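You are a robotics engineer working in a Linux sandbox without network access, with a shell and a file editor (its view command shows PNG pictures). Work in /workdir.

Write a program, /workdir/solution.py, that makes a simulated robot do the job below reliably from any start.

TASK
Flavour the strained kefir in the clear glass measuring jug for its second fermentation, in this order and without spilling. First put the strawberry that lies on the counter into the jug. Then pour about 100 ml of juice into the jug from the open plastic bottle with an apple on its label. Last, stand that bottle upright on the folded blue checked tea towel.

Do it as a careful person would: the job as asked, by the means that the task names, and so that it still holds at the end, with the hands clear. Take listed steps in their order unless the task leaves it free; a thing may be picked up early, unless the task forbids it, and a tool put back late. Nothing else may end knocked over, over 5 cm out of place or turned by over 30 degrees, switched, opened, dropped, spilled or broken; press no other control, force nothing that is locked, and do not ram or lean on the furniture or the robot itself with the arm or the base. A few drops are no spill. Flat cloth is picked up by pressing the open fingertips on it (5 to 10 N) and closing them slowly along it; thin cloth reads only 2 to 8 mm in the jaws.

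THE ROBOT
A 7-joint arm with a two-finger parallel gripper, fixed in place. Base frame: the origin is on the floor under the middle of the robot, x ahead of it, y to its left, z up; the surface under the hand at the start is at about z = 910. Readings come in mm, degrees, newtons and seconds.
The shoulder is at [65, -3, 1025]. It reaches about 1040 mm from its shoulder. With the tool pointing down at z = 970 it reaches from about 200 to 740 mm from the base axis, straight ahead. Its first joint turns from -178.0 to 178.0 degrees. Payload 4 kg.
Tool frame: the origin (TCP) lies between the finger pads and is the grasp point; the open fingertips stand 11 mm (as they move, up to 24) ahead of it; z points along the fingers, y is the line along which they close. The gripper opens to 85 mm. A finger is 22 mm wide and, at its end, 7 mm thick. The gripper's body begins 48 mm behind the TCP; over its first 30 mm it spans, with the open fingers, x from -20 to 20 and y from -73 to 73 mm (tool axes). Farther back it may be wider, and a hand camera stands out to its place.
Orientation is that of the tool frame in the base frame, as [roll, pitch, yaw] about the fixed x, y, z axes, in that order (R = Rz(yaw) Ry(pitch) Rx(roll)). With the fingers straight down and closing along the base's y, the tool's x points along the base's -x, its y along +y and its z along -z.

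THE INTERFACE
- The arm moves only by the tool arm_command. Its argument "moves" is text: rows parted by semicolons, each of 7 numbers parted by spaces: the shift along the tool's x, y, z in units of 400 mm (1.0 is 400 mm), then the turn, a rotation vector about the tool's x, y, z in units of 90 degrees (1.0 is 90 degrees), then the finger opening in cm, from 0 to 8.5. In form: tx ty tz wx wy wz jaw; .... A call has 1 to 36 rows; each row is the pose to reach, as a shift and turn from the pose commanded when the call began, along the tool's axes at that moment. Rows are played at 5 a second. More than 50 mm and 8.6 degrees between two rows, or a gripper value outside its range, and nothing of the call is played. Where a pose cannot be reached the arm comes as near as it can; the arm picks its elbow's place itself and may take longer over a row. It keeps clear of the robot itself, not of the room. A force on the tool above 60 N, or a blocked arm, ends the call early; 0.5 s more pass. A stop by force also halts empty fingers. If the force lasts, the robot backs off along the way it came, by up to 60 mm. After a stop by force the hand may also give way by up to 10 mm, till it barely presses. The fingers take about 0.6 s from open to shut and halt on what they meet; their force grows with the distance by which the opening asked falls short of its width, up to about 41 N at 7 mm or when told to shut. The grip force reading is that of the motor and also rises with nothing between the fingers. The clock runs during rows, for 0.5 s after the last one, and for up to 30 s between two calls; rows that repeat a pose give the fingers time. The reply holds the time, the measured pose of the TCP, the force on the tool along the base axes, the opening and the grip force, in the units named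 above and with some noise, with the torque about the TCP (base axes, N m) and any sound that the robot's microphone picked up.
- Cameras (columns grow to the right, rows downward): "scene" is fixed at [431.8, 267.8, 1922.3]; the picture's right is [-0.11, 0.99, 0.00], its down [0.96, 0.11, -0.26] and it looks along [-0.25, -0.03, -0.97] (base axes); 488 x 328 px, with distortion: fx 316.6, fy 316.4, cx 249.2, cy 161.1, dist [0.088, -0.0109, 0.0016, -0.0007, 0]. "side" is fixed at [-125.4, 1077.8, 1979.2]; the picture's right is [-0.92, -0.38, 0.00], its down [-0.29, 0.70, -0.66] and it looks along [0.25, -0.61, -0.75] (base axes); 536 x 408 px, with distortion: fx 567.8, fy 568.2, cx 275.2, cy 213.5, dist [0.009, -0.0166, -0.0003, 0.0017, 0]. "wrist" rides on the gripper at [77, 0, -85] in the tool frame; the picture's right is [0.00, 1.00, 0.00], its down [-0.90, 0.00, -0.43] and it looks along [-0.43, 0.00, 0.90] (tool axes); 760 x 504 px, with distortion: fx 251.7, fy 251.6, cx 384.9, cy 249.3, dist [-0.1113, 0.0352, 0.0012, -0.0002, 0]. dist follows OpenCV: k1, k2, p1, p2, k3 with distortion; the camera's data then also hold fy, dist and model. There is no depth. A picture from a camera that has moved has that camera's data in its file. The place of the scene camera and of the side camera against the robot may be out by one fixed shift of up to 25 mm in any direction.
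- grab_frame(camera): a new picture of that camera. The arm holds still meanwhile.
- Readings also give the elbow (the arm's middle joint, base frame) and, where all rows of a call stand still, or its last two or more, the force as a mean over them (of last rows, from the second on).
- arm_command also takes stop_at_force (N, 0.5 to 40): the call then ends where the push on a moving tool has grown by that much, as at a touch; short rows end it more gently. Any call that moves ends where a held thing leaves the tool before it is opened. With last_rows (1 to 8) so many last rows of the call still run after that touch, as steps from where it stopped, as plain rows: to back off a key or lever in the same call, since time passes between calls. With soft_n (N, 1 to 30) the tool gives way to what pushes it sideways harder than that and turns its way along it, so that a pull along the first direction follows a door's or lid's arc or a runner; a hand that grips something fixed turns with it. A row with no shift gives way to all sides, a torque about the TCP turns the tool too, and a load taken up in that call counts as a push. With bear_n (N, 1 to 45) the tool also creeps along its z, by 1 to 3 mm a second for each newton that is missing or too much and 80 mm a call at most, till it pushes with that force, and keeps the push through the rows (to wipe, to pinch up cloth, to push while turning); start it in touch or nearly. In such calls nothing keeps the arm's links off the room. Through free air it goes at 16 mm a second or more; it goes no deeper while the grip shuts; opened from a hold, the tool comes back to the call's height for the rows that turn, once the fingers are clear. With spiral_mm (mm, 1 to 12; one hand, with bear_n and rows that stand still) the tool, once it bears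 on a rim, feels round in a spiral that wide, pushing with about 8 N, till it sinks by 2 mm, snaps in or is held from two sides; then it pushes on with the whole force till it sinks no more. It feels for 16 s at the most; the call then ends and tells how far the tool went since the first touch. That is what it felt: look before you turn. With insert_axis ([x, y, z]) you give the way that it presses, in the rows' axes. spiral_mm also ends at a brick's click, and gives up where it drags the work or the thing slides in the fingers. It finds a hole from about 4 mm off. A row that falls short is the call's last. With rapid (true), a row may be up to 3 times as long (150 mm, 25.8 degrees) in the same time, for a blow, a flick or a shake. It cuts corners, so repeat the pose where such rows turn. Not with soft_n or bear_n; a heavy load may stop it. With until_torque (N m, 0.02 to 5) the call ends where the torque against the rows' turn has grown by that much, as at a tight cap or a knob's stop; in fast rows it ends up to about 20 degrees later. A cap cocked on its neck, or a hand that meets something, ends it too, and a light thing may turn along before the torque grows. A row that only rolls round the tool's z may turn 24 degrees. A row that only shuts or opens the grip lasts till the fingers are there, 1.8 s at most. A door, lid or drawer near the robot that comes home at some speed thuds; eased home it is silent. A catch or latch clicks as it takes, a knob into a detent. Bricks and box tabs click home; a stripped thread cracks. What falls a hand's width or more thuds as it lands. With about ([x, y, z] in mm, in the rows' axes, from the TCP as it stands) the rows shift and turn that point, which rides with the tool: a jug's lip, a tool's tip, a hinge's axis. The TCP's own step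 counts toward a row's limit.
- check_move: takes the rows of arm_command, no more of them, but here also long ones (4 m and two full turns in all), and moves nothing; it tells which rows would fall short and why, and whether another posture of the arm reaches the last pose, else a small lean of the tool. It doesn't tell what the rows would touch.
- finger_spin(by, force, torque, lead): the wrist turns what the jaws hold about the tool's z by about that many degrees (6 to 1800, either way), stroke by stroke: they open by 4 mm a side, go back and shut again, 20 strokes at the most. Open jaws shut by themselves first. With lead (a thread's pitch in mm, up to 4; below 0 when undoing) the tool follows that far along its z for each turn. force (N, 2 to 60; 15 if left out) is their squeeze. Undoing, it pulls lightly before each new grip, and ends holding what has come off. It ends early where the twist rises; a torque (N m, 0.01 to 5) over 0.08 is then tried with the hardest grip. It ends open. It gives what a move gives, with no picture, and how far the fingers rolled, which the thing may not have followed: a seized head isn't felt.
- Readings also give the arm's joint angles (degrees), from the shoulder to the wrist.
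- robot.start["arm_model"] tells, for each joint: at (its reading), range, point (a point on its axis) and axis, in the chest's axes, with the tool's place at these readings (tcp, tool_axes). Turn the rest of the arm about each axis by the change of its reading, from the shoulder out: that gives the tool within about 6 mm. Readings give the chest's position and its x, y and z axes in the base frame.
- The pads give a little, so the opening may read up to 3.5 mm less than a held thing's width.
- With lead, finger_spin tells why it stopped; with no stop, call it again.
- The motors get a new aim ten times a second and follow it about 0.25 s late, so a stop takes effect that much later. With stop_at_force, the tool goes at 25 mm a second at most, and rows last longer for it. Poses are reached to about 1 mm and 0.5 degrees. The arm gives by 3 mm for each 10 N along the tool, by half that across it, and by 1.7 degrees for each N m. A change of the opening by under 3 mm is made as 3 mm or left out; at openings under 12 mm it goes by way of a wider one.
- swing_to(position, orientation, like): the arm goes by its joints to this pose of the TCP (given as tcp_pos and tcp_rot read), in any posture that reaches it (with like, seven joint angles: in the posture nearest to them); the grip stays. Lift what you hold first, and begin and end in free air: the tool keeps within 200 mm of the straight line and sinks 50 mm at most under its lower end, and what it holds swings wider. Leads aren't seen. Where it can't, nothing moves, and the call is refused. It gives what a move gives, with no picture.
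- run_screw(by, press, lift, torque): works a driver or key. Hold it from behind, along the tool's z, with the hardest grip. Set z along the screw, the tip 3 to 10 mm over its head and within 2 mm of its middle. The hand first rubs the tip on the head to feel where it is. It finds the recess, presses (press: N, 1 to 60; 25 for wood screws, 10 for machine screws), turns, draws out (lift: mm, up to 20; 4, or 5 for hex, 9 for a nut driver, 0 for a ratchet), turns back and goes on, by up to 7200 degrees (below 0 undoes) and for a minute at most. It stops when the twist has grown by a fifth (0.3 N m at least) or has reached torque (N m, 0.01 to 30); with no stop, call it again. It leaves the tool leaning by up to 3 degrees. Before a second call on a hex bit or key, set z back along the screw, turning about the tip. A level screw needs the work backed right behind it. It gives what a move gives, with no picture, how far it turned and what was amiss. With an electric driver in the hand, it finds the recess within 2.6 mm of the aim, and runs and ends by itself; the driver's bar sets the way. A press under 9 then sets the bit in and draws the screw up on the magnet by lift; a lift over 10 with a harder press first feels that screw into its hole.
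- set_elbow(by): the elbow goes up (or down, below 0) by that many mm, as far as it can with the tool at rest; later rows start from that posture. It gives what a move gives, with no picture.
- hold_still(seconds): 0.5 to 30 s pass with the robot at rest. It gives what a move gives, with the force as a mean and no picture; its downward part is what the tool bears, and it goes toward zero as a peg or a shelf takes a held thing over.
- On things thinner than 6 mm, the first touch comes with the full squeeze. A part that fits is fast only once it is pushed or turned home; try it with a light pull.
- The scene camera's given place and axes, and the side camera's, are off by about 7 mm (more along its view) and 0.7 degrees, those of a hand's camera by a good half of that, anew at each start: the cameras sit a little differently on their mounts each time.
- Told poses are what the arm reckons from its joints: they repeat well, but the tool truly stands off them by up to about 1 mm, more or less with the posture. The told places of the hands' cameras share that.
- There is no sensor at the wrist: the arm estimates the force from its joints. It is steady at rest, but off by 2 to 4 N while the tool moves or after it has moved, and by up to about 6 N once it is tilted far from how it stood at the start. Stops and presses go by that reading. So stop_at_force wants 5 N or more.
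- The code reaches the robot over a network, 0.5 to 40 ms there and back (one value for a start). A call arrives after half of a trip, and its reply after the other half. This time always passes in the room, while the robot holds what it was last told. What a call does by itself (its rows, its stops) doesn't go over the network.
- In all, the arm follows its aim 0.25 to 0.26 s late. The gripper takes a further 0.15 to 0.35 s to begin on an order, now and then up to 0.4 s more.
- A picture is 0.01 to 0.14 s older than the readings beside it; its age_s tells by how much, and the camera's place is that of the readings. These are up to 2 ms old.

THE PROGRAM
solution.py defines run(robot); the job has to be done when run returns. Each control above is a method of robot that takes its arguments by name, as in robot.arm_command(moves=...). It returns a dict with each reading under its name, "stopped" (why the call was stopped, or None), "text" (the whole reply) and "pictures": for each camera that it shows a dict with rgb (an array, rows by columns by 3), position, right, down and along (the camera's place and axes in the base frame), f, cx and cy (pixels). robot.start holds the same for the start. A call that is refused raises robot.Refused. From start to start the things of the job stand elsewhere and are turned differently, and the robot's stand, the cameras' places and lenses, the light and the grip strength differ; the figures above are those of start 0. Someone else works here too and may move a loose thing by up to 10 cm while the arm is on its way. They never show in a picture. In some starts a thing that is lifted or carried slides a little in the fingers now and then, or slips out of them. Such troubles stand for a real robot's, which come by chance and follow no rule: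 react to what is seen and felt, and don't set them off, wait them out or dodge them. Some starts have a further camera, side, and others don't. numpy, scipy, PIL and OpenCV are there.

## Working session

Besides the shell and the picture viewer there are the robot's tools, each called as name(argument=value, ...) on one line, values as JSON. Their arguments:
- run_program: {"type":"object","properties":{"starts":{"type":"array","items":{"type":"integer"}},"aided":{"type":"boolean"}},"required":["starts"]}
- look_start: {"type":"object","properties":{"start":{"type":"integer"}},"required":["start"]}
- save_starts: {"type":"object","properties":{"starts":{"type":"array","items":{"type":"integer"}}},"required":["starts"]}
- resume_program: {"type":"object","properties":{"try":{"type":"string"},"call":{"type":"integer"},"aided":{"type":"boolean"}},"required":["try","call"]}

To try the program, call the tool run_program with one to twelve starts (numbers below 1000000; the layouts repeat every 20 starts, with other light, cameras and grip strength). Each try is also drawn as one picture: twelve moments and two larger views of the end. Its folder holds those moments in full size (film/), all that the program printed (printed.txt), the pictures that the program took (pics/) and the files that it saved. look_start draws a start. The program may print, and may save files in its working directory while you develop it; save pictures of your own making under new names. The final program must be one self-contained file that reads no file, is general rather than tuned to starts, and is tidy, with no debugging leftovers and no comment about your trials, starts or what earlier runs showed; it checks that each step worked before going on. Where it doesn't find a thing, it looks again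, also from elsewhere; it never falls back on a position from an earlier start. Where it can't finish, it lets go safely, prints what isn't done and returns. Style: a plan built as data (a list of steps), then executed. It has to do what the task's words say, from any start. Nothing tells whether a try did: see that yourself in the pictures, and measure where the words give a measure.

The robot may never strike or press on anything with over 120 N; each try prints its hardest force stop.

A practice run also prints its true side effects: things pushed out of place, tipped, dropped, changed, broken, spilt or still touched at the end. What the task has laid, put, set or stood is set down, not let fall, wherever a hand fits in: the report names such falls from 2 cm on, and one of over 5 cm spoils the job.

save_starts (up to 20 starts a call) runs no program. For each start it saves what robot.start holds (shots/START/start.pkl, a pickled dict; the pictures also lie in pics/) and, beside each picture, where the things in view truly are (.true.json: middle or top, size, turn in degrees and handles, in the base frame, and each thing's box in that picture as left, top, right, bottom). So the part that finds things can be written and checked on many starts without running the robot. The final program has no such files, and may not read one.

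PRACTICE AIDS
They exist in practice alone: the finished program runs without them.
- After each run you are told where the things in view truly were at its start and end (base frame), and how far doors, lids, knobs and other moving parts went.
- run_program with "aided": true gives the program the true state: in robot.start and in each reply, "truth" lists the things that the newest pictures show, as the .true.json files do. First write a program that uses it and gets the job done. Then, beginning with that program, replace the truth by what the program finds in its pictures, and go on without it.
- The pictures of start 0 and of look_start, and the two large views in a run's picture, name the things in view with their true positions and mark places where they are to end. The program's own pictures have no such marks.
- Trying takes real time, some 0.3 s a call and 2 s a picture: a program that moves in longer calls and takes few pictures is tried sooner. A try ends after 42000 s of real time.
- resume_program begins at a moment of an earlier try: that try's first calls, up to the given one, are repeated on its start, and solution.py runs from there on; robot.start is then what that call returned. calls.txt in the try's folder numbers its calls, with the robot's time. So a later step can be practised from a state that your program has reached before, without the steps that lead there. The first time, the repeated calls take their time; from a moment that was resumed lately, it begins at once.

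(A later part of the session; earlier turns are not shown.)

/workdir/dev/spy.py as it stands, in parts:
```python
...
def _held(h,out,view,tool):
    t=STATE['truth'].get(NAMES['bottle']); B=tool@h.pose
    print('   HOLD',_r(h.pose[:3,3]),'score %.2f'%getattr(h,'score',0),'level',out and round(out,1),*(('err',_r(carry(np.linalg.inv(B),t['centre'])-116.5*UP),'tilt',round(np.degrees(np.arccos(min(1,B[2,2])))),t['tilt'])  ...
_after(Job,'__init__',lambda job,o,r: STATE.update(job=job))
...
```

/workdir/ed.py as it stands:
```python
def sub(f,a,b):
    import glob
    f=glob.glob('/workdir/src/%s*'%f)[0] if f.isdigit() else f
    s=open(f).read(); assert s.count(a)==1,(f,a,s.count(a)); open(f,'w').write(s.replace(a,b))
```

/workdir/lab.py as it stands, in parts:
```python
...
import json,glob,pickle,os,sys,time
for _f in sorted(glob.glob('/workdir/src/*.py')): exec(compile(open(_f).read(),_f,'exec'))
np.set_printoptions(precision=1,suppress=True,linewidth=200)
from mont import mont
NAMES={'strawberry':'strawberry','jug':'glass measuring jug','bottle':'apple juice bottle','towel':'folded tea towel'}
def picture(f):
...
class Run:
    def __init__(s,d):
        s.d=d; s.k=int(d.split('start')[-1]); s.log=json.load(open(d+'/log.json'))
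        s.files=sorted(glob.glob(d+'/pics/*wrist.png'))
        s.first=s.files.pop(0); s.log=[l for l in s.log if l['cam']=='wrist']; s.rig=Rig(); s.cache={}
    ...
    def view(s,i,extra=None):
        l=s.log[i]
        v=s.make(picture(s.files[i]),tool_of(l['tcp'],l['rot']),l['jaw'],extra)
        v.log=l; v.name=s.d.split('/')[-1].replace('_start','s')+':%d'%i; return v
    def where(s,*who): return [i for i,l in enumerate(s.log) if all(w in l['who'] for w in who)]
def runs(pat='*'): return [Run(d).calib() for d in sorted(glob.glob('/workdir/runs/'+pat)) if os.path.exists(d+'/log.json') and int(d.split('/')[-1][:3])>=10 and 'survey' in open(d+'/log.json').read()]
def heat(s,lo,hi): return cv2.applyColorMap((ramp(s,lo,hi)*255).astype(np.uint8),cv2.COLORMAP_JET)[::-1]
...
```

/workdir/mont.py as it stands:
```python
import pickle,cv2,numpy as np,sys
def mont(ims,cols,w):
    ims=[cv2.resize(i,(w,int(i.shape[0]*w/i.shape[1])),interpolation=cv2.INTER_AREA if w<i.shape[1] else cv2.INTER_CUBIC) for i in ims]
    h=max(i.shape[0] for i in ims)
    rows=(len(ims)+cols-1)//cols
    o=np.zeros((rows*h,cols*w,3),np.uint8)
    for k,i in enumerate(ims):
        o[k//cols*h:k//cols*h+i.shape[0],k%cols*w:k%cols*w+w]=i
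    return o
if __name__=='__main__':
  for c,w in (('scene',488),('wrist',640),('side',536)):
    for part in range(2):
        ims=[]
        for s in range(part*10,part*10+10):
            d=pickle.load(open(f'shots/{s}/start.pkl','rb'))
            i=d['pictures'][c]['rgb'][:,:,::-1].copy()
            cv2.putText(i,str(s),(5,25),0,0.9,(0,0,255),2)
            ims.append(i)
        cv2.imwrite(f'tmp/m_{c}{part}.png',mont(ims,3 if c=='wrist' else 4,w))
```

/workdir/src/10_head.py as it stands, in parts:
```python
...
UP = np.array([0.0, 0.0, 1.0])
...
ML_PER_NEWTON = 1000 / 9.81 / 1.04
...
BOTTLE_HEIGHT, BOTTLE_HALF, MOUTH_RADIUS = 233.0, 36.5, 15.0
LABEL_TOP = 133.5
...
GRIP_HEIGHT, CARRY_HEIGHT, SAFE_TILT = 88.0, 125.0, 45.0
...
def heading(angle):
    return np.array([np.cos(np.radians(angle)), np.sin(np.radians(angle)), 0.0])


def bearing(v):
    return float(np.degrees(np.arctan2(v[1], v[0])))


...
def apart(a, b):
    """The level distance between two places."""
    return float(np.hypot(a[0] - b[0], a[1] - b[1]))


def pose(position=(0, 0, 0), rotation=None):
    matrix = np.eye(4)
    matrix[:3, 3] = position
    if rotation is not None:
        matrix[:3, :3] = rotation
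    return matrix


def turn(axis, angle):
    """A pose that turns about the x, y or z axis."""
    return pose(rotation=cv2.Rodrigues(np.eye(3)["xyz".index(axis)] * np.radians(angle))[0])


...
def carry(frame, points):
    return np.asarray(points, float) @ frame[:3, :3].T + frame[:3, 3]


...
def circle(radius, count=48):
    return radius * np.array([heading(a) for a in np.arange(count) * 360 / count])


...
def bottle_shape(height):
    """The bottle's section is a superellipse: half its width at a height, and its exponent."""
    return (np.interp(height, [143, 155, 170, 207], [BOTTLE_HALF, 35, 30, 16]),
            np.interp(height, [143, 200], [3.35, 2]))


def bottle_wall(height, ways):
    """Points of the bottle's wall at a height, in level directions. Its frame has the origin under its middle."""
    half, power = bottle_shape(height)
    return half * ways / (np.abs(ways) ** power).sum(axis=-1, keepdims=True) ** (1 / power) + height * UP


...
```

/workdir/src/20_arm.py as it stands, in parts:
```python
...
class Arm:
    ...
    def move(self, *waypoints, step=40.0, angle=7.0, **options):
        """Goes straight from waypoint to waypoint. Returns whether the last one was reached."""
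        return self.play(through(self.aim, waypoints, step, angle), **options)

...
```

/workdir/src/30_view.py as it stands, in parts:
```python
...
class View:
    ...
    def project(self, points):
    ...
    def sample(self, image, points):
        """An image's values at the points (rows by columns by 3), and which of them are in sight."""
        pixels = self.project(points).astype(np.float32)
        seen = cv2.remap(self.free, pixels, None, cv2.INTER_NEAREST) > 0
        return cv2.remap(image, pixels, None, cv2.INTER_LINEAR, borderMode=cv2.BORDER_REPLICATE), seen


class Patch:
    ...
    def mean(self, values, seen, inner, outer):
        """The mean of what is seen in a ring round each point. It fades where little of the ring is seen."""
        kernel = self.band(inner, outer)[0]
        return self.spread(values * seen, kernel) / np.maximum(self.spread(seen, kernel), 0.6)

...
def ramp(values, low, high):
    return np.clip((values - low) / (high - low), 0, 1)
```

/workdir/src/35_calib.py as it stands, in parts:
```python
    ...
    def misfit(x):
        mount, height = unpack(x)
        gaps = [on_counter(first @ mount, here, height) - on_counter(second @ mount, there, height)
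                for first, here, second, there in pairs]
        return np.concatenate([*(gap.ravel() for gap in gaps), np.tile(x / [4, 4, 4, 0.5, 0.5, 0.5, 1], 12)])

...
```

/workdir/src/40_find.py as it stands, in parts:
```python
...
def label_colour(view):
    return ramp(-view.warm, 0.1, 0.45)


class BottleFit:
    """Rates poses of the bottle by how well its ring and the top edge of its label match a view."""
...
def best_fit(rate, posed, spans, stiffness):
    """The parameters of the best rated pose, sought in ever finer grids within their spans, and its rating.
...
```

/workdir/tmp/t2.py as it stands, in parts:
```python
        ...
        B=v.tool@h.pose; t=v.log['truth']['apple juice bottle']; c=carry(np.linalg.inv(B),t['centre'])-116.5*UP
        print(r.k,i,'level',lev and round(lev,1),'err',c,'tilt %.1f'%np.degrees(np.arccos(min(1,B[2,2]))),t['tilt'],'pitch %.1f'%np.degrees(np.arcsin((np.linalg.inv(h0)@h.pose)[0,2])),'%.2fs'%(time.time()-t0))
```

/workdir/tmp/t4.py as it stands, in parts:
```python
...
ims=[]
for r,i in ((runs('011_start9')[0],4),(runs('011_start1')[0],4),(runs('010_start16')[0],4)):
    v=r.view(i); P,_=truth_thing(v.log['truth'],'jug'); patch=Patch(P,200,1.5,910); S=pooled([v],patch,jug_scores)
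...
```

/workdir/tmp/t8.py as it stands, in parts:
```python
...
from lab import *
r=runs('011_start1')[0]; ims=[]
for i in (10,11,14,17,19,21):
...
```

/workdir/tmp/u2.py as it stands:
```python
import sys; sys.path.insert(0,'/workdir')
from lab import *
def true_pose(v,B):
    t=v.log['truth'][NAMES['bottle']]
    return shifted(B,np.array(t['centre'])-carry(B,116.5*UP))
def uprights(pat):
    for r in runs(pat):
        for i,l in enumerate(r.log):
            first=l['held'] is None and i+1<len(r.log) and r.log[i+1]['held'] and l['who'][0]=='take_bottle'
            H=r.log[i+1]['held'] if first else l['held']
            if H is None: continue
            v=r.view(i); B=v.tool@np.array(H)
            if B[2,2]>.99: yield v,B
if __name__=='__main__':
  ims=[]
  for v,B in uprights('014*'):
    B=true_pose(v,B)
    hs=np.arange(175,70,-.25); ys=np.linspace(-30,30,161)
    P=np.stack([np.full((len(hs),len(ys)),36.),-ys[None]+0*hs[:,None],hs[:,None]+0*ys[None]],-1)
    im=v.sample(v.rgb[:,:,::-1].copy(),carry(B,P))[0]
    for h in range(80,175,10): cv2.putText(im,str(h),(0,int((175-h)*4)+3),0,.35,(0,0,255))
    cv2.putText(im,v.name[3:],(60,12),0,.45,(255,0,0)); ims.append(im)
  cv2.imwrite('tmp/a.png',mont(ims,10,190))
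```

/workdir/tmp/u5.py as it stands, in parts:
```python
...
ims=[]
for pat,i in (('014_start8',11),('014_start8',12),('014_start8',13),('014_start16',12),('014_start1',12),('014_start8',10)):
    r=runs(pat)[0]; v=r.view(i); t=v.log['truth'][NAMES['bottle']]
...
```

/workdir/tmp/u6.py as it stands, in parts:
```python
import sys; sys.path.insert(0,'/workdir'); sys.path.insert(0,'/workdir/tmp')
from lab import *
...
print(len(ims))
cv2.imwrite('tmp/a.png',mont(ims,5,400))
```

```bash
cd /workdir; cat > src/45_hold.py <<'E'


# ---------------------------------------------------------------- the bottle in the hand

def rises(profile, before, after):
    """At each place of a profile, the mean of so many values after it less the mean of so many before it."""
    sums = np.cumsum(np.pad(profile, (before, after), mode="edge"))
    at = np.arange(len(profile)) + before
    return (sums[at + after] - sums[at]) / after - (sums[at] - sums[at - before]) / before


class Hold:
    """How the bottle sits in the fingers, by the top edge of its label."""

    def __init__(self, tool, bottle):
        self.pose = np.linalg.inv(tool) @ bottle

    def follow(self, view, tool):
        """Corrects the pose as the bottle has slid and swivelled between the pads."""
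        def slid(ahead, down, pitch):
            return self.pose @ pose((ahead, 0, LABEL_TOP - down)) @ turn("y", pitch) @ pose(-LABEL_TOP * UP)

        found, score = best_fit(BottleFit(view).label_scores, lambda *slide: tool @ slid(*slide),
                                (20, 35, 6), (0.003, 0.001, 0.01))
        self.score = score
        if score > 0.25 and found[1] > -4:
            self.pose = slid(*found)

    def is_firm(self):
        """Whether the pads still lie on the flat faces, near the bottle's middle of mass."""
        ahead, _, height = np.linalg.inv(self.pose)[:3, 3]
        return abs(ahead) < 24 and height < GRIP_HEIGHT + 25

    def content(self, view, tool):
        """How much is in the upright bottle, by where the red of the juice ends on its far wall, or None."""
        bottle, heights = tool @ self.pose, np.arange(40, 195, 0.25)
        wall = carry(bottle, bottle_wall(heights[:, None, None], np.array([heading(a) for a in range(-27, 28, 3)])))
        red, light = (np.median(view.sample(image, wall)[0], axis=1) for image in (view.red, view.light))
        ending = -rises(ramp(red, -0.02, 0.15), 120, 60)
        edge = np.where(np.abs(heights - heights[np.argmax(ending)]) < 5, rises(light - 3 * red, 12, 12), 0)
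        self.level = heights[np.argmax(edge)], ending.max(), edge.max()
        if ending.max() < 0.4 or edge.max() < 0.25:
            return None
        return bottle_room(0, bottle[2, :3] @ (BOTTLE_HALF, 0, heights[np.argmax(edge)]) - BOTTLE_HEIGHT)
E
cat > src/50_gauge.py <<'E'


# ---------------------------------------------------------------- measuring the juice

def bottle_room(tilt, head=0.0):
    """How much the bottle holds at a tilt, with the juice standing by a head over its lip."""
    y, z = np.meshgrid(np.arange(-35.5, 36), np.arange(3.5, BOTTLE_HEIGHT))
    half, power = bottle_shape(z)
    width = 2 * (half - WALL) * np.maximum(1 - np.abs(y / (half - WALL)) ** power, 0) ** (1 / power)
    over_lip = (z - BOTTLE_HEIGHT) * np.cos(np.radians(tilt)) - (y - MOUTH_RADIUS) * np.sin(np.radians(tilt))
    return float((width * np.clip(head - over_lip + 0.5, 0, 1)).sum() / 1000)


TILTS = np.arange(96.0, 55.0, -1.0)
ROOMS = np.array([bottle_room(tilt) for tilt in TILTS])


def tilt_for(room):
    """The tilt at which the bottle holds no more than this."""
    return float(np.interp(room, ROOMS, TILTS))


class Gauge:
    """Reckons how much juice has left the bottle.

    It follows many guesses at the bottle's first content by the law of flow over a weir, and trusts those that
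    match the weight lost while the arm stands still. Each move shifts the force reading, so it starts a new count.
    """

    def __init__(self, content, doubt, clock):
        self.first = np.arange(150.0, 820.0, 2.0)
        self.left = self.first.copy()
        self.misfit = 2 * np.log1p(((self.first - content) / doubt) ** 2)
        self.clock, self.tilt, self.forces = clock, SAFE_TILT, []

    def outflow(self, seconds):
        """What runs out in the coming seconds, for each guess."""
        room = bottle_room(self.tilt)
        excess, area = np.maximum(self.left - room, 0), (bottle_room(self.tilt, 4) - room) / 4
        return excess - excess / (1 + WEIR / area ** 2 * excess * seconds)

    def advance(self, clock):
        lost = self.outflow(clock - self.clock)
        self.left, self.clock = self.left - lost, clock
        return lost

    def moved(self, clock, tilt):
        """Takes note of a move that has just ended in a tilt."""
        self.advance(max(self.clock, clock - 0.35))
        self.tilt, self.forces = tilt, []

    def weigh(self, clock, force):
        """Takes a reading of the force. One that has jumped sideways has shifted, as after a move."""
        lost = self.advance(clock)
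        if self.forces and apart(force, self.forces[-1]) < 0.09:
            spread = 2.5 + 0.15 * lost
            error = (force[2] - self.forces[-1][2]) * ML_PER_NEWTON - lost
            self.misfit += np.log(spread) + 1.5 * np.log1p((error / spread) ** 2)
        self.forces.append(force)

    def expected(self, values):
        return float(np.average(values, weights=np.exp(self.misfit.min() - self.misfit)))

    def volume(self, later):
        """What will have run out some seconds from now."""
        return self.expected(self.first - self.left + self.outflow(later))

    def sluggish(self):
        return len(self.forces) > 2 and self.expected(self.outflow(1.0)) < 3.0
E
python3 - <<'E'
from ed import sub
sub('10','JUG_ML_PER_MM = 6.9\n','JUG_ML_PER_MM = 6.9\nWEIR = 0.5  # ml a second, over the square of the mm that the juice stands above the lip\n')
sub('10','BOTTLE_HEIGHT, BOTTLE_HALF, MOUTH_RADIUS = 233.0, 36.5, 15.0','BOTTLE_HEIGHT, BOTTLE_HALF, MOUTH_RADIUS, WALL = 233.0, 36.5, 15.0, 0.8')
E
cat > tmp/t5.py <<'E'
import sys; sys.path.insert(0,'/workdir')
from lab import *
def mk(d,src):
    r=Run('/workdir/runs/'+d); r.rig=runs(src)[0].rig; n=len(r.log); r.files=sorted(glob.glob(r.d+'/pics/*wrist.png'))[-n:]; return r
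def held(r):
    I=[i for i,l in enumerate(r.log) if l['held']]; out=[]
    for i in I:
        if i-1 not in I: out.append((r,[i-1] if r.log[i-1]['jaw']<70 else []))
        out[-1][1].append(i)
    return out
S=[x for r in runs(sys.argv[1] if len(sys.argv)>1 else '01*') for x in held(r)]
if len(sys.argv)<2: S+=[(mk('012_start1','011_start1'),range(4)),(mk('013_start1','011_start1'),range(3))]
ims=[]
for r,I in S:
    v=r.view(I[0])
    c=np.array(v.log['truth']['apple juice bottle']['centre']); B=pose([c[0],c[1],910])@turn('z',bearing(v.tool[:3,2]))
    h=Hold(v.tool,B); h0=h.pose.copy()
    for i in I:
        v=r.view(i); t0=time.time(); h.follow(v,v.tool); B=v.tool@h.pose; h.level=(); lev=h.content(v,v.tool) if B[2,2]>.97 else None
        t=v.log['truth']['apple juice bottle']; c=carry(np.linalg.inv(B),t['centre'])-116.5*UP
        print(v.name,'score %.2f'%h.score,'ml',lev and round(lev),np.round(h.level,2).tolist(),'err',c,'slid',carry(np.linalg.inv(v.tool@h0),t['centre'])-116.5*UP,'tilt %.1f'%np.degrees(np.arccos(min(1,B[2,2]))),t['tilt'],'pitch %.1f'%np.degrees(np.arcsin((np.linalg.inv(h0)@h.pose)[0,2])),'%.2fs'%(time.time()-t0))
        im=cv2.cvtColor((label_colour(v)*255*(.4+.6*v.free)).astype(np.uint8),cv2.COLOR_GRAY2BGR)
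        for p in v.project(carry(B,bottle_wall(LABEL_TOP,circle(1)))): cv2.circle(im,tuple(np.round(p).astype(int)),1,(0,0,255),-1)
        im=im[130:450,235:535].copy(); cv2.putText(im,v.name,(5,15),0,.6,(0,255,0),2); ims.append(im)
cv2.imwrite('tmp/a.png',mont(ims[-40:],8,240))
E
python3 tmp/t5.py
```

```text
010s0:18 score 0.34 ml 502 [111.25, 0.73, 1.02] err [1.3 0.  0.5] slid [0.  0.  0.5] tilt 1.2 0 pitch -1.2 0.11s
010s0:19 score 0.35 ml 503 [111.25, 0.89, 1.14] err [ 1.1  0.2 -0. ] slid [-0.5  0.2 -0.1] tilt 1.6 0 pitch -1.7 0.11s
010s0:20 score 0.24 ml None [] err [ 1.1 -0.2  0.4] slid [-0.5 -0.2  0.3] tilt 39.4 40 pitch -1.7 0.11s
010s0:21 score 0.17 ml None [] err [ 1.5  0.  -0.4] slid [-0.2  0.  -0.5] tilt 59.8 60 pitch -1.7 0.11s
010s0:22 score 0.20 ml 402 [89.25, 0.94, 0.99] err [ 1.2 -0.1 -5.2] slid [-0.3 -0.1 -5.3] tilt 1.6 1 pitch -1.7 0.11s
010s0:23 score 0.31 ml None [] err [-0.3 -0.6  0.6] slid [-0.7 -0.6 -4.8] tilt 39.5 41 pitch -1.9 0.11s
010s0:24 score 0.31 ml 421 [93.25, 0.71, 0.91] err [-2.8 -0.3  3.6] slid [-0.1 -0.3 -4.5] tilt 1.9 1 pitch -2.2 0.11s
010s16:18 score 0.08 ml 673 [149.25, 0.87, 1.13] err [ 0.   0.  -0.5] slid [ 0.   0.  -0.5] tilt 0.0 0 pitch 0.0 0.11s
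010s16:19 score 0.09 ml 666 [147.5, 0.9, 0.74] err [-0.2  0.1 -0.2] slid [-0.2  0.1 -0.2] tilt 0.2 0 pitch 0.0 0.12s
010s16:20 score 0.04 ml None [] err [0.6 0.5 0.2] slid [0.6 0.5 0.2] tilt 40.4 40 pitch 0.0 0.16s
010s16:21 score 0.09 ml None [] err [-0.2 -0.3 -0.5] slid [-0.2 -0.3 -0.5] tilt 59.9 60 pitch 0.0 0.10s
010s16:22 score 0.23 ml 601 [133.25, 0.89, 1.18] err [ 0.   0.1 -0.4] slid [ 0.   0.1 -0.4] tilt 0.1 2 pitch 0.0 0.11s
010s16:23 score 0.08 ml None [] err [0.2 0.5 0.2] slid [0.2 0.5 0.2] tilt 40.2 39 pitch 0.0 0.10s
010s16:24 score 0.22 ml 600 [133.0, 0.61, 0.68] err [ 0.3  0.2 -0.6] slid [ 0.3  0.2 -0.6] tilt 0.4 3 pitch 0.0 0.11s
010s8:18 score 0.18 ml 497 [110.75, 0.82, 1.07] err [-0.   0.   0.5] slid [-0.   0.   0.5] tilt 0.0 1 pitch 0.0 0.11s
010s8:19 score 0.24 ml 430 [96.25, 0.96, 1.19] err [ -1.9   0.7 -12.4] slid [ -1.9   0.7 -12.4] tilt 0.2 0 pitch 0.0 0.11s
010s8:20 score 0.09 ml None [] err [  1.9   0.3 -17.5] slid [  1.9   0.3 -17.5] tilt 40.1 39 pitch 0.0 0.10s
010s8:21 score 0.13 ml None [] err [  3.    0.3 -17.3] slid [  3.    0.3 -17.3] tilt 59.6 59 pitch 0.0 0.14s
010s8:22 score 0.25 ml 331 [74.75, 0.92, 0.89] err [  3.3   0.5 -17.9] slid [  3.3   0.5 -17.9] tilt 0.2 1 pitch 0.0 0.12s
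010s8:23 score 0.27 ml None [] err [0.8 0.2 2.2] slid [  7.2   0.2 -18.8] tilt 40.5 42 pitch 0.4 0.16s
010s8:24 score 0.23 ml 403 [90.75, 0.63, 0.79] err [0.4 0.1 2.5] slid [  6.9   0.1 -18.5] tilt 0.4 3 pitch 0.4 0.16s
011s1:22 score 0.36 ml 552 [122.75, 0.9, 1.13] err [ 1.6  0.  -1.2] slid [0.  0.  0.5] tilt 0.1 1 pitch 0.1 0.11s
011s1:23 score 0.22 ml None [82.75, 0.82, 0.12] err [  3.2  -0.8 -37.4] slid [  1.5  -0.8 -35.7] tilt 0.8 0 pitch 0.1 0.12s
011s1:24 score 0.12 ml None [] err [  9.3  -1.5 -43.5] slid [  7.6  -1.5 -41.8] tilt 46.2 42 pitch 0.1 0.11s
011s1:25 score 0.06 ml None [] err [ 25.6 -16.6 -48.2] slid [ 23.9 -16.6 -46.6] tilt 72.3 49 pitch 0.1 0.16s
014s1:14 score 0.24 ml 551 [122.5, 0.95, 0.87] err [0.  0.  0.5] slid [0.  0.  0.5] tilt 0.0 0 pitch 0.0 0.11s
014s1:15 score 0.25 ml 552 [122.75, 0.93, 0.86] err [-0.  -0.   0.1] slid [-0.  -0.   0.1] tilt 0.0 0 pitch 0.0 0.11s
014s1:16 score 0.19 ml None [] err [-1.5 -0.9 -2.7] slid [-1.5 -0.9 -2.7] tilt 45.9 46 pitch 0.0 0.10s
014s1:17 score 0.14 ml None [] err [-1.1 -0.  -3.5] slid [-1.1 -0.  -3.5] tilt 72.2 73 pitch 0.0 0.11s
014s1:18 score 0.46 ml 446 [99.75, 0.94, 1.21] err [ 4.8 -0.5 -2.6] slid [-0.8 -0.5 -2.6] tilt 0.2 1 pitch 0.0 0.10s
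014s1:19 score 0.25 ml None [] err [ 3.6 -0.9 -3.2] slid [-2.  -0.9 -3.2] tilt 46.1 45 pitch 0.0 0.10s
014s1:20 score 0.35 ml 444 [98.0, 0.72, 1.01] err [-0.3 -0.8  0.5] slid [-0.9 -0.8 -3.7] tilt 2.2 1 pitch -2.2 0.12s
014s1:21 score 0.30 ml 435 [97.5, 0.49, 0.71] err [-3.2 -0.3  0.7] slid [-1.9 -0.3 -3.4] tilt 0.2 1 pitch -0.0 0.11s
014s16:14 score 0.12 ml 651 [144.25, 0.83, 0.52] err [ 0.  -0.   0.5] slid [ 0.  -0.   0.5] tilt 0.0 0 pitch 0.0 0.12s
014s16:15 score 0.17 ml 653 [144.75, 0.87, 1.04] err [-0.2  0.8 -0.5] slid [-0.2  0.8 -0.5] tilt 0.3 0 pitch 0.0 0.11s
014s16:16 score 0.12 ml None [] err [0.3 0.6 0.2] slid [0.3 0.6 0.2] tilt 31.4 31 pitch 0.0 0.13s
014s16:17 score 0.13 ml None [] err [0.3 0.1 0.3] slid [0.3 0.1 0.3] tilt 47.2 47 pitch 0.0 0.14s
014s16:18 score 0.08 ml 656 [145.25, 0.9, 0.87] err [ 0.2  0.3 -0.2] slid [ 0.2  0.3 -0.2] tilt 0.1 0 pitch 0.0 0.12s
014s16:19 score 0.04 ml None [] err [ 0.2  0.5 -0.3] slid [ 0.2  0.5 -0.3] tilt 45.0 45 pitch 0.0 0.11s
014s16:20 score 0.02 ml 657 [145.5, 0.95, 1.28] err [ 0.   0.4 -0. ] slid [ 0.   0.4 -0. ] tilt 0.3 0 pitch 0.0 0.12s
014s16:21 score 0.00 ml 656 [145.25, 0.93, 1.17] err [0.7 0.  0.4] slid [0.7 0.  0.4] tilt 0.3 0 pitch 0.0 0.11s
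014s8:14 score 0.48 ml 498 [110.5, 0.68, 0.82] err [ 1.3 -0.   1.6] slid [ 0.  -0.   0.5] tilt 0.8 0 pitch -0.8 0.11s
014s8:15 score 0.54 ml 500 [110.75, 0.93, 1.03] err [-0.3 -0.1  2.2] slid [-0.2 -0.1  0. ] tilt 1.0 0 pitch -1.2 0.12s
014s8:16 score 0.32 ml None [] err [ 0.9 -0.2  2.3] slid [-0.1 -0.2  0.1] tilt 45.6 46 pitch -1.7 0.10s
014s8:17 score 0.09 ml None [] err [ 0.3 -0.3  2.1] slid [-0.7 -0.3 -0.1] tilt 74.5 75 pitch -1.7 0.10s
014s8:18 score 0.56 ml 392 [87.5, 0.9, 1.05] err [0.6 0.1 0.6] slid [-0.8  0.1 -0.6] tilt 0.8 0 pitch -1.0 0.10s
014s8:19 score 0.42 ml None [] err [ 0.9 -0.   2.1] slid [-1.6 -0.  -2.3] tilt 45.5 46 pitch -2.0 0.09s
014s8:20 score 0.47 ml 386 [84.75, 0.96, 0.83] err [-2.1  0.6  4.2] slid [-1.2  0.6 -2.4] tilt 3.4 0 pitch -3.6 0.10s
014s8:21 score 0.51 ml None [46.0, 0.69, 0.13] err [-1.7 -0.2  3.4] slid [-2.2 -0.2 -8.6] tilt 4.2 1 pitch -4.3 0.11s
014s9:32 score 0.31 ml 572 [127.0, 0.81, 0.52] err [5.4 0.  0.5] slid [ 0.   0.  -0.5] tilt 0.0 0 pitch 0.0 0.11s
014s9:33 score 0.36 ml 574 [127.25, 0.94, 0.52] err [5.2 0.2 1.1] slid [0.  0.2 0.1] tilt 0.5 0 pitch -0.5 0.11s
014s9:34 score 0.15 ml None [] err [ 5.  -0.5  0.9] slid [-0.2 -0.5 -0.1] tilt 41.3 41 pitch -0.5 0.10s
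014s9:35 score 0.09 ml None [] err [ 5.1 -0.4  2. ] slid [-0.1 -0.4  1. ] tilt 57.9 58 pitch -0.5 0.11s
014s9:36 score 0.34 ml 552 [121.75, 0.9, 0.84] err [ 3.9 -0.5  2.1] slid [-0.2 -0.5  0.2] tilt 1.7 0 pitch -1.4 0.12s
014s9:37 score 0.16 ml None [] err [ 4.6 -1.   1.6] slid [ 0.4 -1.  -0.3] tilt 45.9 46 pitch -1.4 0.11s
014s9:38 score 0.30 ml 551 [121.75, 0.91, 0.68] err [ 3.9 -0.7  2.1] slid [ 0.  -0.7  0.3] tilt 1.4 0 pitch -1.3 0.13s
014s9:39 score 0.35 ml 536 [117.25, 0.72, 0.73] err [ 3.7 -0.9 -0.7] slid [ 0.3 -0.9  0.5] tilt 3.7 0 pitch -3.6 0.11s
012s1:0 score 0.33 ml 554 [123.25, 0.9, 1.04] err [ 1.6  0.  -1.2] slid [0.  0.  0.5] tilt 0.2 1 pitch 0.2 0.12s
012s1:1 score 0.25 ml 560 [124.5, 0.9, 1.01] err [ 2.5  0.2 -2.3] slid [  4.4   0.2 -40.2] tilt 0.2 3 pitch 0.2 0.11s
012s1:2 score 0.16 ml None [] err [ 8.1  0.5 -5. ] slid [  9.9   0.5 -42.9] tilt 46.2 45 pitch 0.2 0.13s
012s1:3 score 0.03 ml None [] err [ 4.8  0.1 -6.6] slid [  6.6   0.1 -44.5] tilt 69.9 69 pitch 0.2 0.11s
013s1:0 score 0.50 ml 551 [122.25, 0.97, 1.19] err [ 1.5  0.  -0.5] slid [ 0.   0.  -0.5] tilt 0.3 0 pitch -0.3 0.10s
013s1:1 score 0.47 ml 553 [122.0, 0.96, 1.19] err [ 1.   0.3 -0.2] slid [-0.4  0.3 -5.5] tilt 1.7 0 pitch -1.8 0.11s
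013s1:2 score 0.49 ml 554 [122.0, 0.96, 1.24] err [ 2.3  0.5 -0.6] slid [ 0.4  0.5 -5.8] tilt 1.8 0 pitch -1.6 0.11s
```

```bash
cd /workdir; cat > tmp/u7.py <<'E'
import sys; sys.path.insert(0,'/workdir'); sys.path.insert(0,'/workdir/tmp')
from lab import *
from u2 import true_pose
ims=[]
for pat,I in (('014_start1',(15,16,17,18)),('014_start16',(15,16,17,21)),('014_start8',(15,16,17,21)),('010_start16',(19,20,21,22))):
    r=runs(pat)[0]
    for i in I:
        v=r.view(i); B=true_pose(v,v.tool@np.array(v.log['held']))
        im=cv2.applyColorMap((ramp(v.warm,-.5,.7)*255).astype(np.uint8),cv2.COLORMAP_TURBO)
        im=np.hstack([im[110:420,235:535],v.rgb[110:420,235:535,::-1]])
        for p in v.project(carry(B,bottle_wall(LABEL_TOP,circle(1,36)))): cv2.circle(im,tuple(np.round(p-(235,110)).astype(int)),1,(0,0,0),-1)
        cv2.putText(im,v.name,(305,15),0,.6,(0,255,0),2); ims.append(im)
cv2.imwrite('tmp/a.png',mont(ims,4,500))
E
python3 tmp/u7.py
```

```text
(no output)
```

View /workdir/tmp/a.png

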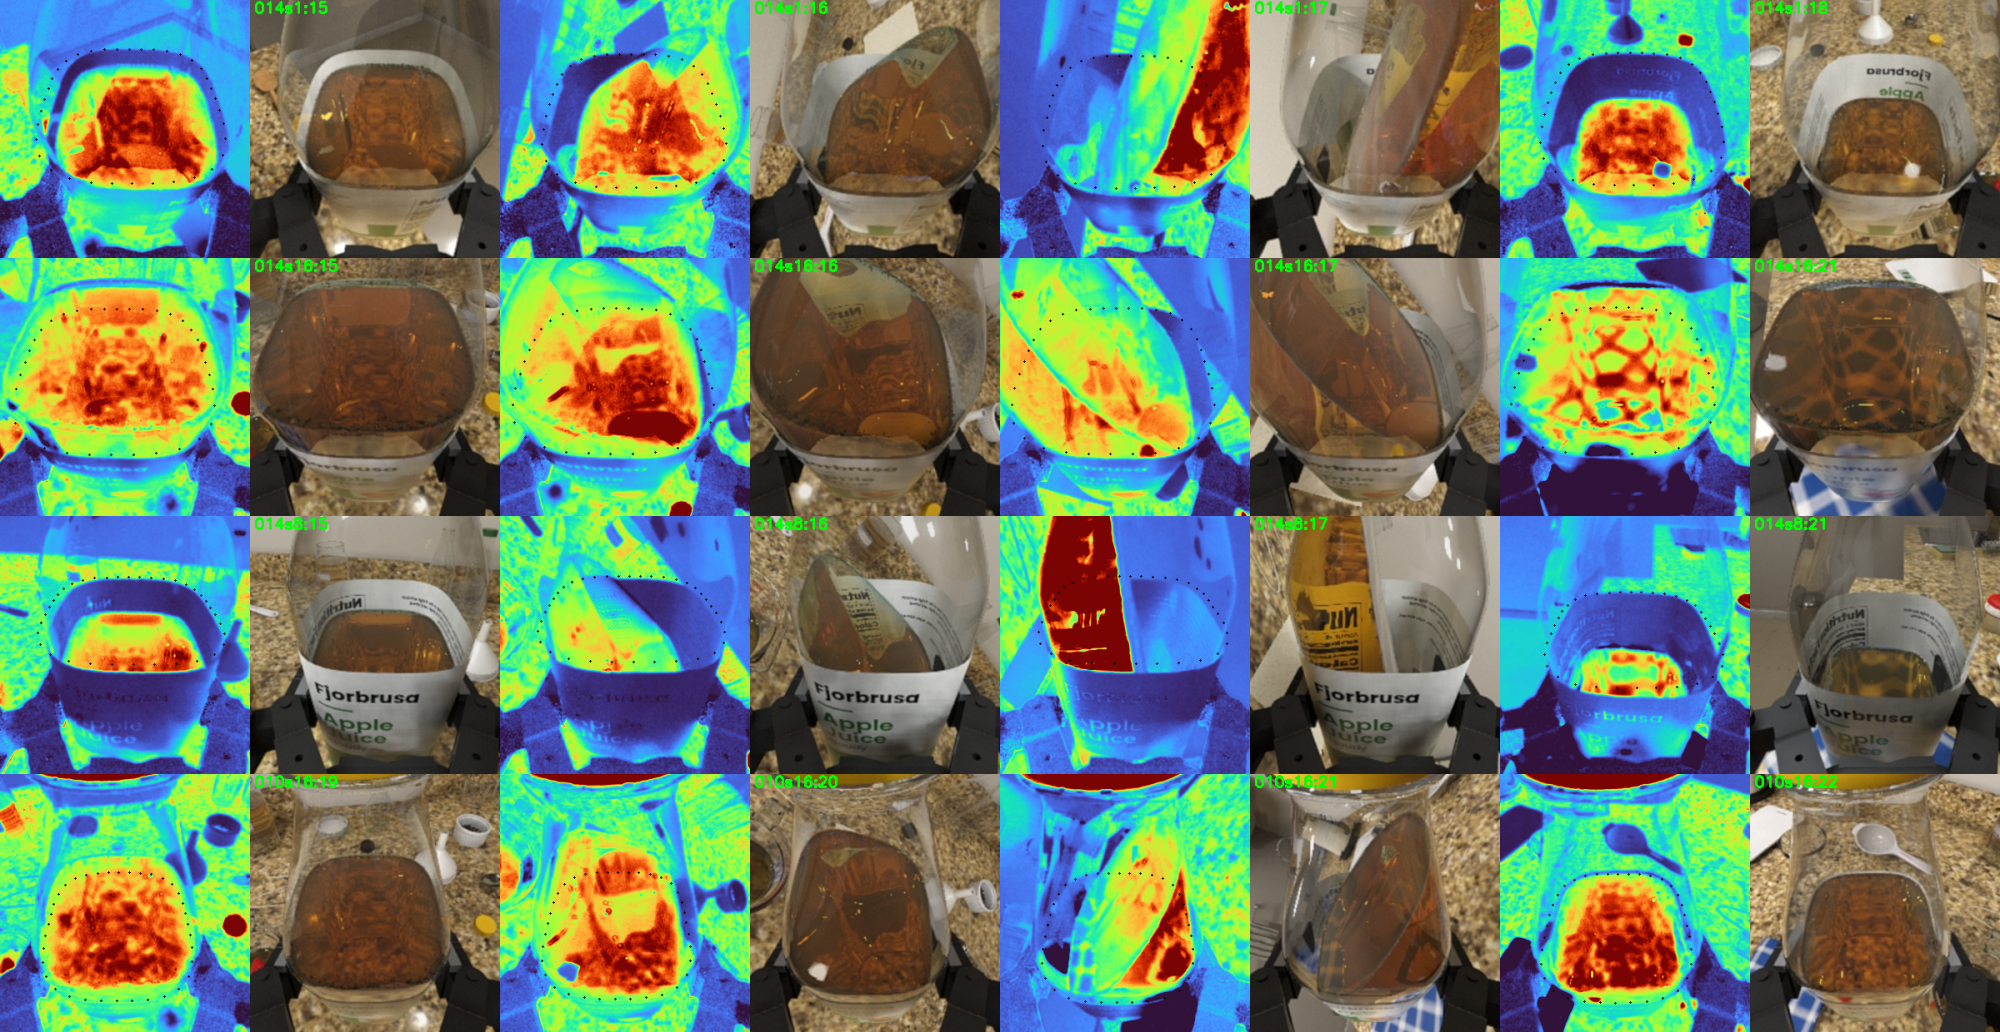

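```bash
cd /workdir; cat > tmp/u8.py <<'E'
import sys; sys.path.insert(0,'/workdir')
from lab import *
def mk(d,src):
    r=Run('/workdir/runs/'+d); r.rig=runs(src)[0].rig; n=len(r.log); r.files=sorted(glob.glob(r.d+'/pics/*wrist.png'))[-n:]; return r
def held(r):
    I=[i for i,l in enumerate(r.log) if l['held']]; out=[]
    for i in I:
        if i-1 not in I: out.append((r,[i-1] if r.log[i-1]['jaw']<70 else []))
        out[-1][1].append(i)
    return out
S=[x for r in runs('01*') for x in held(r)]+[(mk('012_start1','011_start1'),range(4)),(mk('013_start1','011_start1'),range(3))]
S=[[r.view(i) for i in I if (r.d[-10:],i)!=('011_start1',25)] for r,I in S]
EDGE=bottle_wall(LABEL_TOP,circle(1,72))
def scorer(v,wl,sat,k):
    f=wl*v.light-v.warm
    def rate(poses,slack):
        P=np.einsum('nij,mj->nmi',poses[:,:3,:3],np.vstack([EDGE-k*slack*UP,EDGE+k*slack*UP]))+poses[:,None,:3,3]
        val=v.sample(f,P)[0]; return np.tanh((val[:,:72]-val[:,72:])/sat).mean(1)
    return rate
def test(wl,sat,k,spans,stiff,show=False):
    E=[]
    for V in S:
        v=V[0]; c=np.array(v.log['truth']['apple juice bottle']['centre']); H=np.linalg.inv(v.tool)@pose([c[0],c[1],910])@turn('z',bearing(v.tool[:3,2])); out=[]
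        for v in V:
            slid=lambda a,d,p: H@pose((a,0,LABEL_TOP-d))@turn('y',p)@pose(-LABEL_TOP*UP)
            found,score=best_fit(scorer(v,wl,sat,k),lambda *s: v.tool@slid(*s),spans,stiff)
            if score>.15: H=slid(*found)
            e=carry(np.linalg.inv(v.tool@H),v.log['truth']['apple juice bottle']['centre'])-116.5*UP
            E.append(e); out.append('%.2f(%.0f,%.0f)'%(score,e[0],e[2]))
        if show: print(V[0].name,*out)
    E=np.abs(E); print(wl,sat,k,spans,stiff,'mean',np.round(E.mean(0),2).tolist(),'max',E.max(0),(E.max(1)>5).sum())
if __name__=='__main__':
  for wl in (0,.15,.3):
    for sat in (.06,.12,.25):
        test(wl,sat,1,(16,35,0),(.006,.002,0))
  test(.15,.12,1,(16,35,0),(.006,.002,0),True)
E
python3 tmp/u8.py
```

```text
0 0.06 1 (16, 35, 0) (0.006, 0.002, 0) mean [7.94, 0.33, 12.86] max [51.8  1.5 63.5] 28
0 0.12 1 (16, 35, 0) (0.006, 0.002, 0) mean [5.97, 0.33, 11.68] max [42.7  1.5 62.9] 30
0 0.25 1 (16, 35, 0) (0.006, 0.002, 0) mean [4.61, 0.33, 11.4] max [23.9  1.5 61.8] 27
0.15 0.06 1 (16, 35, 0) (0.006, 0.002, 0) mean [6.28, 0.33, 11.5] max [38.7  1.5 52.7] 30
0.15 0.12 1 (16, 35, 0) (0.006, 0.002, 0) mean [6.25, 0.33, 12.37] max [28.   1.5 53. ] 32
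0.15 0.25 1 (16, 35, 0) (0.006, 0.002, 0) mean [6.48, 0.33, 11.98] max [43.6  1.5 55.2] 31
0.3 0.06 1 (16, 35, 0) (0.006, 0.002, 0) mean [8.73, 0.33, 14.89] max [43.7  1.5 64.9] 35
0.3 0.12 1 (16, 35, 0) (0.006, 0.002, 0) mean [5.43, 0.33, 16.17] max [20.1  1.5 69. ] 32
0.3 0.25 1 (16, 35, 0) (0.006, 0.002, 0) mean [3.98, 0.33, 10.78] max [14.7  1.5 61.2] 28
010s0:18 0.43(-1,2) 0.45(1,-1) 0.44(4,-4) 0.18(11,-8) 0.43(11,-9) 0.47(27,-21) 0.32(28,-21)
010s16:18 0.24(-4,-29) 0.25(-0,-19) 0.24(-9,-52) 0.29(-5,-53) 0.22(-9,-51) 0.39(-8,-50) 0.29(-5,-49)
010s8:18 0.42(13,-7) 0.54(3,-0) 0.31(16,-29) 0.21(16,-29) 0.34(18,-27) 0.35(21,-28) 0.41(14,-9)
011s1:22 0.46(1,-0) 0.56(3,-2) 0.27(8,-22)
014s1:14 0.53(1,-1) 0.59(3,-2) 0.25(3,-2) 0.18(4,-4) 0.65(4,-2) 0.33(1,-2) 0.40(3,-3) 0.39(-1,1)
014s16:14 0.26(5,-33) 0.39(6,-19) 0.17(5,-13) 0.28(1,-0) 0.24(6,-18) 0.10(6,-18) -0.11(6,-18) 0.08(7,-17)
014s8:14 0.68(-0,3) 0.69(1,2) 0.37(1,2) 0.30(7,-4) 0.67(0,1) 0.51(2,1) 0.68(-1,3) 0.70(-0,3)
014s9:32 0.48(-3,2) 0.41(-3,4) 0.27(-11,1) 0.11(-11,2) 0.48(-3,2) 0.20(5,-4) 0.51(-3,2) 0.45(-6,1)
012s1:0 0.42(0,0) 0.45(8,-9) 0.27(13,-18) 0.23(9,-39)
013s1:0 0.62(1,-0) 0.67(2,-0) 0.67(3,-1)
0.15 0.12 1 (16, 35, 0) (0.006, 0.002, 0) mean [6.25, 0.33, 12.37] max [28.   1.5 53. ] 32
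```

```bash
cd /workdir; cat > src/45_hold.py <<'E'


# ---------------------------------------------------------------- the bottle in the hand

WALL_HEIGHTS = np.arange(40, 195, 0.25)


def far_wall(view, image, bottle, spread):
    """An image's values on the inside of the bottle's far wall: a row for each height."""
    ways = np.array([heading(angle) for angle in np.linspace(-spread, spread, 25)])
    return view.sample(image, carry(bottle, bottle_wall(WALL_HEIGHTS[:, None, None], ways)))[0]


def rises(values, below, above):
    """At each height of the wall, the mean over some mm above it less the mean over some mm below it."""
    below, above, at = int(4 * below), int(4 * above), np.arange(len(values))
    sums = np.cumsum(values[np.clip(np.arange(-below, len(values) + above), 0, at[-1])], axis=0)
    return (sums[at + below + above] - sums[at + below]) / above - (sums[at + below] - sums[at]) / below


def juice_edge(view, bottle):
    """The height on the far wall where the red of the juice ends, or None."""
    red, light = (np.median(far_wall(view, image, bottle, 27), axis=1) for image in (view.red, view.light))
    ending = -rises(ramp(red, -0.02, 0.15), 30, 15)
    edge = rises(light - 3 * red, 3, 3) * (np.abs(WALL_HEIGHTS - WALL_HEIGHTS[np.argmax(ending)]) < 5)
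    return WALL_HEIGHTS[np.argmax(edge)] if ending.max() > 0.4 and edge.max() > 0.25 else None


def label_edge(view, bottle, juice):
    """The height on the far wall, above the juice, where the cool white of the label ends, or None."""
    edge = np.quantile(rises(far_wall(view, view.warm, bottle, 60), 2, 2), 0.35, axis=1)
    edge = np.minimum(edge, 0.06 + 0.2 * edge) - 0.001 * np.abs(WALL_HEIGHTS - LABEL_TOP)
    edge *= (WALL_HEIGHTS > juice + 5) & (WALL_HEIGHTS < LABEL_TOP + 4)
    return WALL_HEIGHTS[np.argmax(edge)] if edge.max() > 0.03 else None


class Hold:
    """How the bottle sits in the fingers, and how high the juice stands in it."""

    def __init__(self, tool, bottle):
        self.pose, self.level = np.linalg.inv(tool) @ bottle, None

    def follow(self, view, tool):
        """Reads the level if the bottle is upright. The label's top, or else the level, tells how far it has slid."""
        bottle = tool @ self.pose
        juice = juice_edge(view, bottle) if bottle[2, 2] > 0.99 else None
        if juice:
            label = label_edge(view, bottle, juice)
            slide = LABEL_TOP - label if label else max((self.level or juice) - juice, 0)
            self.pose, self.level = self.pose @ pose(-slide * UP), juice + slide
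            self.dbg = juice, label

    def is_firm(self):
        """Whether the pads still lie on the flat faces, near the bottle's middle of mass."""
        return np.linalg.inv(self.pose)[2, 3] < GRIP_HEIGHT + 25

    @property
    def content(self):
        return self.level and bottle_room(0, self.level - BOTTLE_HEIGHT)
E
python3 - <<'E'
from ed import sub
sub('tmp/t5.py',"h.follow(v,v.tool); B=v.tool@h.pose; h.level=(); lev=h.content(v,v.tool) if B[2,2]>.97 else None","h.dbg=None; B=v.tool@h.pose\n        if B[2,2]<.9: h.level=None if B[2,2]<.6 else h.level; continue\n        h.follow(v,v.tool); B=v.tool@h.pose; lev=h.content")
sub('tmp/t5.py',"'score %.2f'%h.score,'ml',lev and round(lev),np.round(h.level,2).tolist()","'ml',lev and round(lev),h.level,h.dbg and [x and float(x) for x in h.dbg]")
sub('tmp/t5.py',",'pitch %.1f'%np.degrees(np.arcsin((np.linalg.inv(h0)@h.pose)[0,2]))","")
E
python3 tmp/t5.py
```

```text
010s0:18 ml 499 111.25 [111.0, 133.25] err [0.  0.  0.8] slid [0.  0.  0.5] tilt 0.0 0 0.01s
010s0:19 ml 499 111.25 [111.0, 133.25] err [-0.5  0.2  0.4] slid [-0.5  0.2 -0.1] tilt 0.1 0 0.01s
010s0:22 ml 420 94.0 [89.75, 129.25] err [-0.3 -0.1 -0.5] slid [-0.3 -0.1 -5.3] tilt 0.3 1 0.01s
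010s0:24 ml 420 94.0 None err [-0.1 -0.3  0.3] slid [-0.1 -0.3 -4.5] tilt 0.3 1 0.01s
010s16:18 ml 673 149.25 [149.25, None] err [ 0.   0.  -0.5] slid [ 0.   0.  -0.5] tilt 0.0 0 0.01s
010s16:19 ml 673 149.25 [147.5, None] err [-0.2  0.1  1.5] slid [-0.2  0.1 -0.2] tilt 0.2 0 0.01s
010s16:22 ml 609 135.0 [135.0, None] err [0.  0.1 1.3] slid [ 0.   0.1 -0.4] tilt 0.1 2 0.01s
010s16:24 ml 609 135.0 [134.75, None] err [0.3 0.2 1.4] slid [ 0.3  0.2 -0.6] tilt 0.4 3 0.01s
010s8:18 ml 502 112.0 [110.75, 132.25] err [-0.   0.   1.8] slid [-0.   0.   0.5] tilt 0.0 1 0.01s
010s8:19 ml 499 111.25 [97.5, 119.75] err [-1.9  0.7  2.6] slid [ -1.9   0.7 -12.4] tilt 0.2 0 0.01s
010s8:22 ml 407 91.25 [89.75, 132.0] err [ 3.3  0.5 -1.4] slid [  3.3   0.5 -17.9] tilt 0.2 1 0.01s
010s8:24 ml 415 93.0 [93.25, 133.75] err [ 6.9  0.1 -2.2] slid [  6.9   0.1 -18.5] tilt 0.2 3 0.01s
011s1:22 ml 554 123.25 [122.5, 132.75] err [0.  0.  1.3] slid [0.  0.  0.5] tilt 0.0 1 0.01s
011s1:23 ml 554 123.25 None err [  1.5  -0.8 -35. ] slid [  1.5  -0.8 -35.7] tilt 0.7 0 0.01s
014s1:14 ml 553 123.0 [122.5, 133.0] err [0. 0. 1.] slid [0.  0.  0.5] tilt 0.0 0 0.01s
014s1:15 ml 553 123.0 [123.25, 133.75] err [-0.  -0.   0.4] slid [-0.  -0.   0.1] tilt 0.0 0 0.01s
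014s1:18 ml 433 97.0 [94.25, 130.75] err [-0.8 -0.5  0.4] slid [-0.8 -0.5 -2.6] tilt 0.2 1 0.01s
014s1:20 ml 447 100.0 [98.25, 131.75] err [-0.9 -0.8  1.1] slid [-0.9 -0.8 -3.7] tilt 0.3 1 0.01s
014s1:21 ml 447 100.0 [99.75, None] err [-1.9 -0.3  1.6] slid [-1.9 -0.3 -3.4] tilt 0.2 1 0.01s
014s16:14 ml 651 144.25 [144.25, None] err [ 0.  -0.   0.5] slid [ 0.  -0.   0.5] tilt 0.0 0 0.01s
014s16:15 ml 653 144.75 [144.75, None] err [-0.2  0.8 -0.5] slid [-0.2  0.8 -0.5] tilt 0.3 0 0.01s
014s16:18 ml 656 145.25 [145.25, None] err [ 0.2  0.3 -0.2] slid [ 0.2  0.3 -0.2] tilt 0.1 0 0.01s
014s16:20 ml 657 145.5 [145.5, None] err [ 0.   0.4 -0. ] slid [ 0.   0.4 -0. ] tilt 0.3 0 0.01s
014s16:21 ml 657 145.5 [145.25, None] err [0.7 0.  0.6] slid [0.7 0.  0.4] tilt 0.3 0 0.01s
014s8:14 ml 494 110.25 [109.25, 132.5] err [ 0.  -0.   1.5] slid [ 0.  -0.   0.5] tilt 0.0 0 0.01s
014s8:15 ml 497 110.75 [110.5, 133.25] err [-0.2 -0.1  1.3] slid [-0.2 -0.1  0. ] tilt 0.2 0 0.01s
014s8:18 ml 390 87.5 [87.5, 133.5] err [-0.8  0.1  0.7] slid [-0.8  0.1 -0.6] tilt 0.3 0 0.01s
014s8:20 ml 384 86.25 [84.25, 131.5] err [-1.2  0.6  0.9] slid [-1.2  0.6 -2.4] tilt 0.3 0 0.01s
014s8:21 ml 384 86.25 None err [-2.2 -0.2 -5.3] slid [-2.2 -0.2 -8.6] tilt 0.2 1 0.01s
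014s9:32 ml 564 125.25 [123.75, 132.0] err [0. 0. 1.] slid [ 0.   0.  -0.5] tilt 0.0 0 0.01s
014s9:33 ml 560 124.5 [125.75, 134.75] err [0.  0.2 0.3] slid [0.  0.2 0.1] tilt 0.0 0 0.01s
014s9:36 ml 532 118.5 [118.75, 133.75] err [-0.2 -0.5  0.2] slid [-0.2 -0.5  0.2] tilt 0.2 0 0.01s
014s9:38 ml 542 120.5 [119.0, 132.0] err [ 0.  -0.7  1.8] slid [ 0.  -0.7  0.3] tilt 0.2 0 0.01s
014s9:39 ml 535 119.0 [120.5, 135.0] err [ 0.3 -0.9  0.5] slid [ 0.3 -0.9  0.5] tilt 0.1 0 0.01s
012s1:0 ml 554 123.25 [123.0, 133.25] err [0.  0.  0.8] slid [0.  0.  0.5] tilt 0.0 1 0.01s
012s1:1 ml 559 124.25 [89.5, 98.75] err [ 4.4  0.2 -5.2] slid [  4.4   0.2 -40.2] tilt 0.1 3 0.01s
013s1:0 ml 547 121.75 [121.25, 133.0] err [0. 0. 0.] slid [ 0.   0.  -0.5] tilt 0.0 0 0.01s
013s1:1 ml 551 122.5 [117.0, 128.0] err [-0.4  0.3  0.5] slid [-0.4  0.3 -5.5] tilt 0.1 0 0.01s
013s1:2 ml 550 122.25 [122.0, 133.25] err [0.4 0.5 0.4] slid [ 0.4  0.5 -5.8] tilt 0.3 0 0.01s
```

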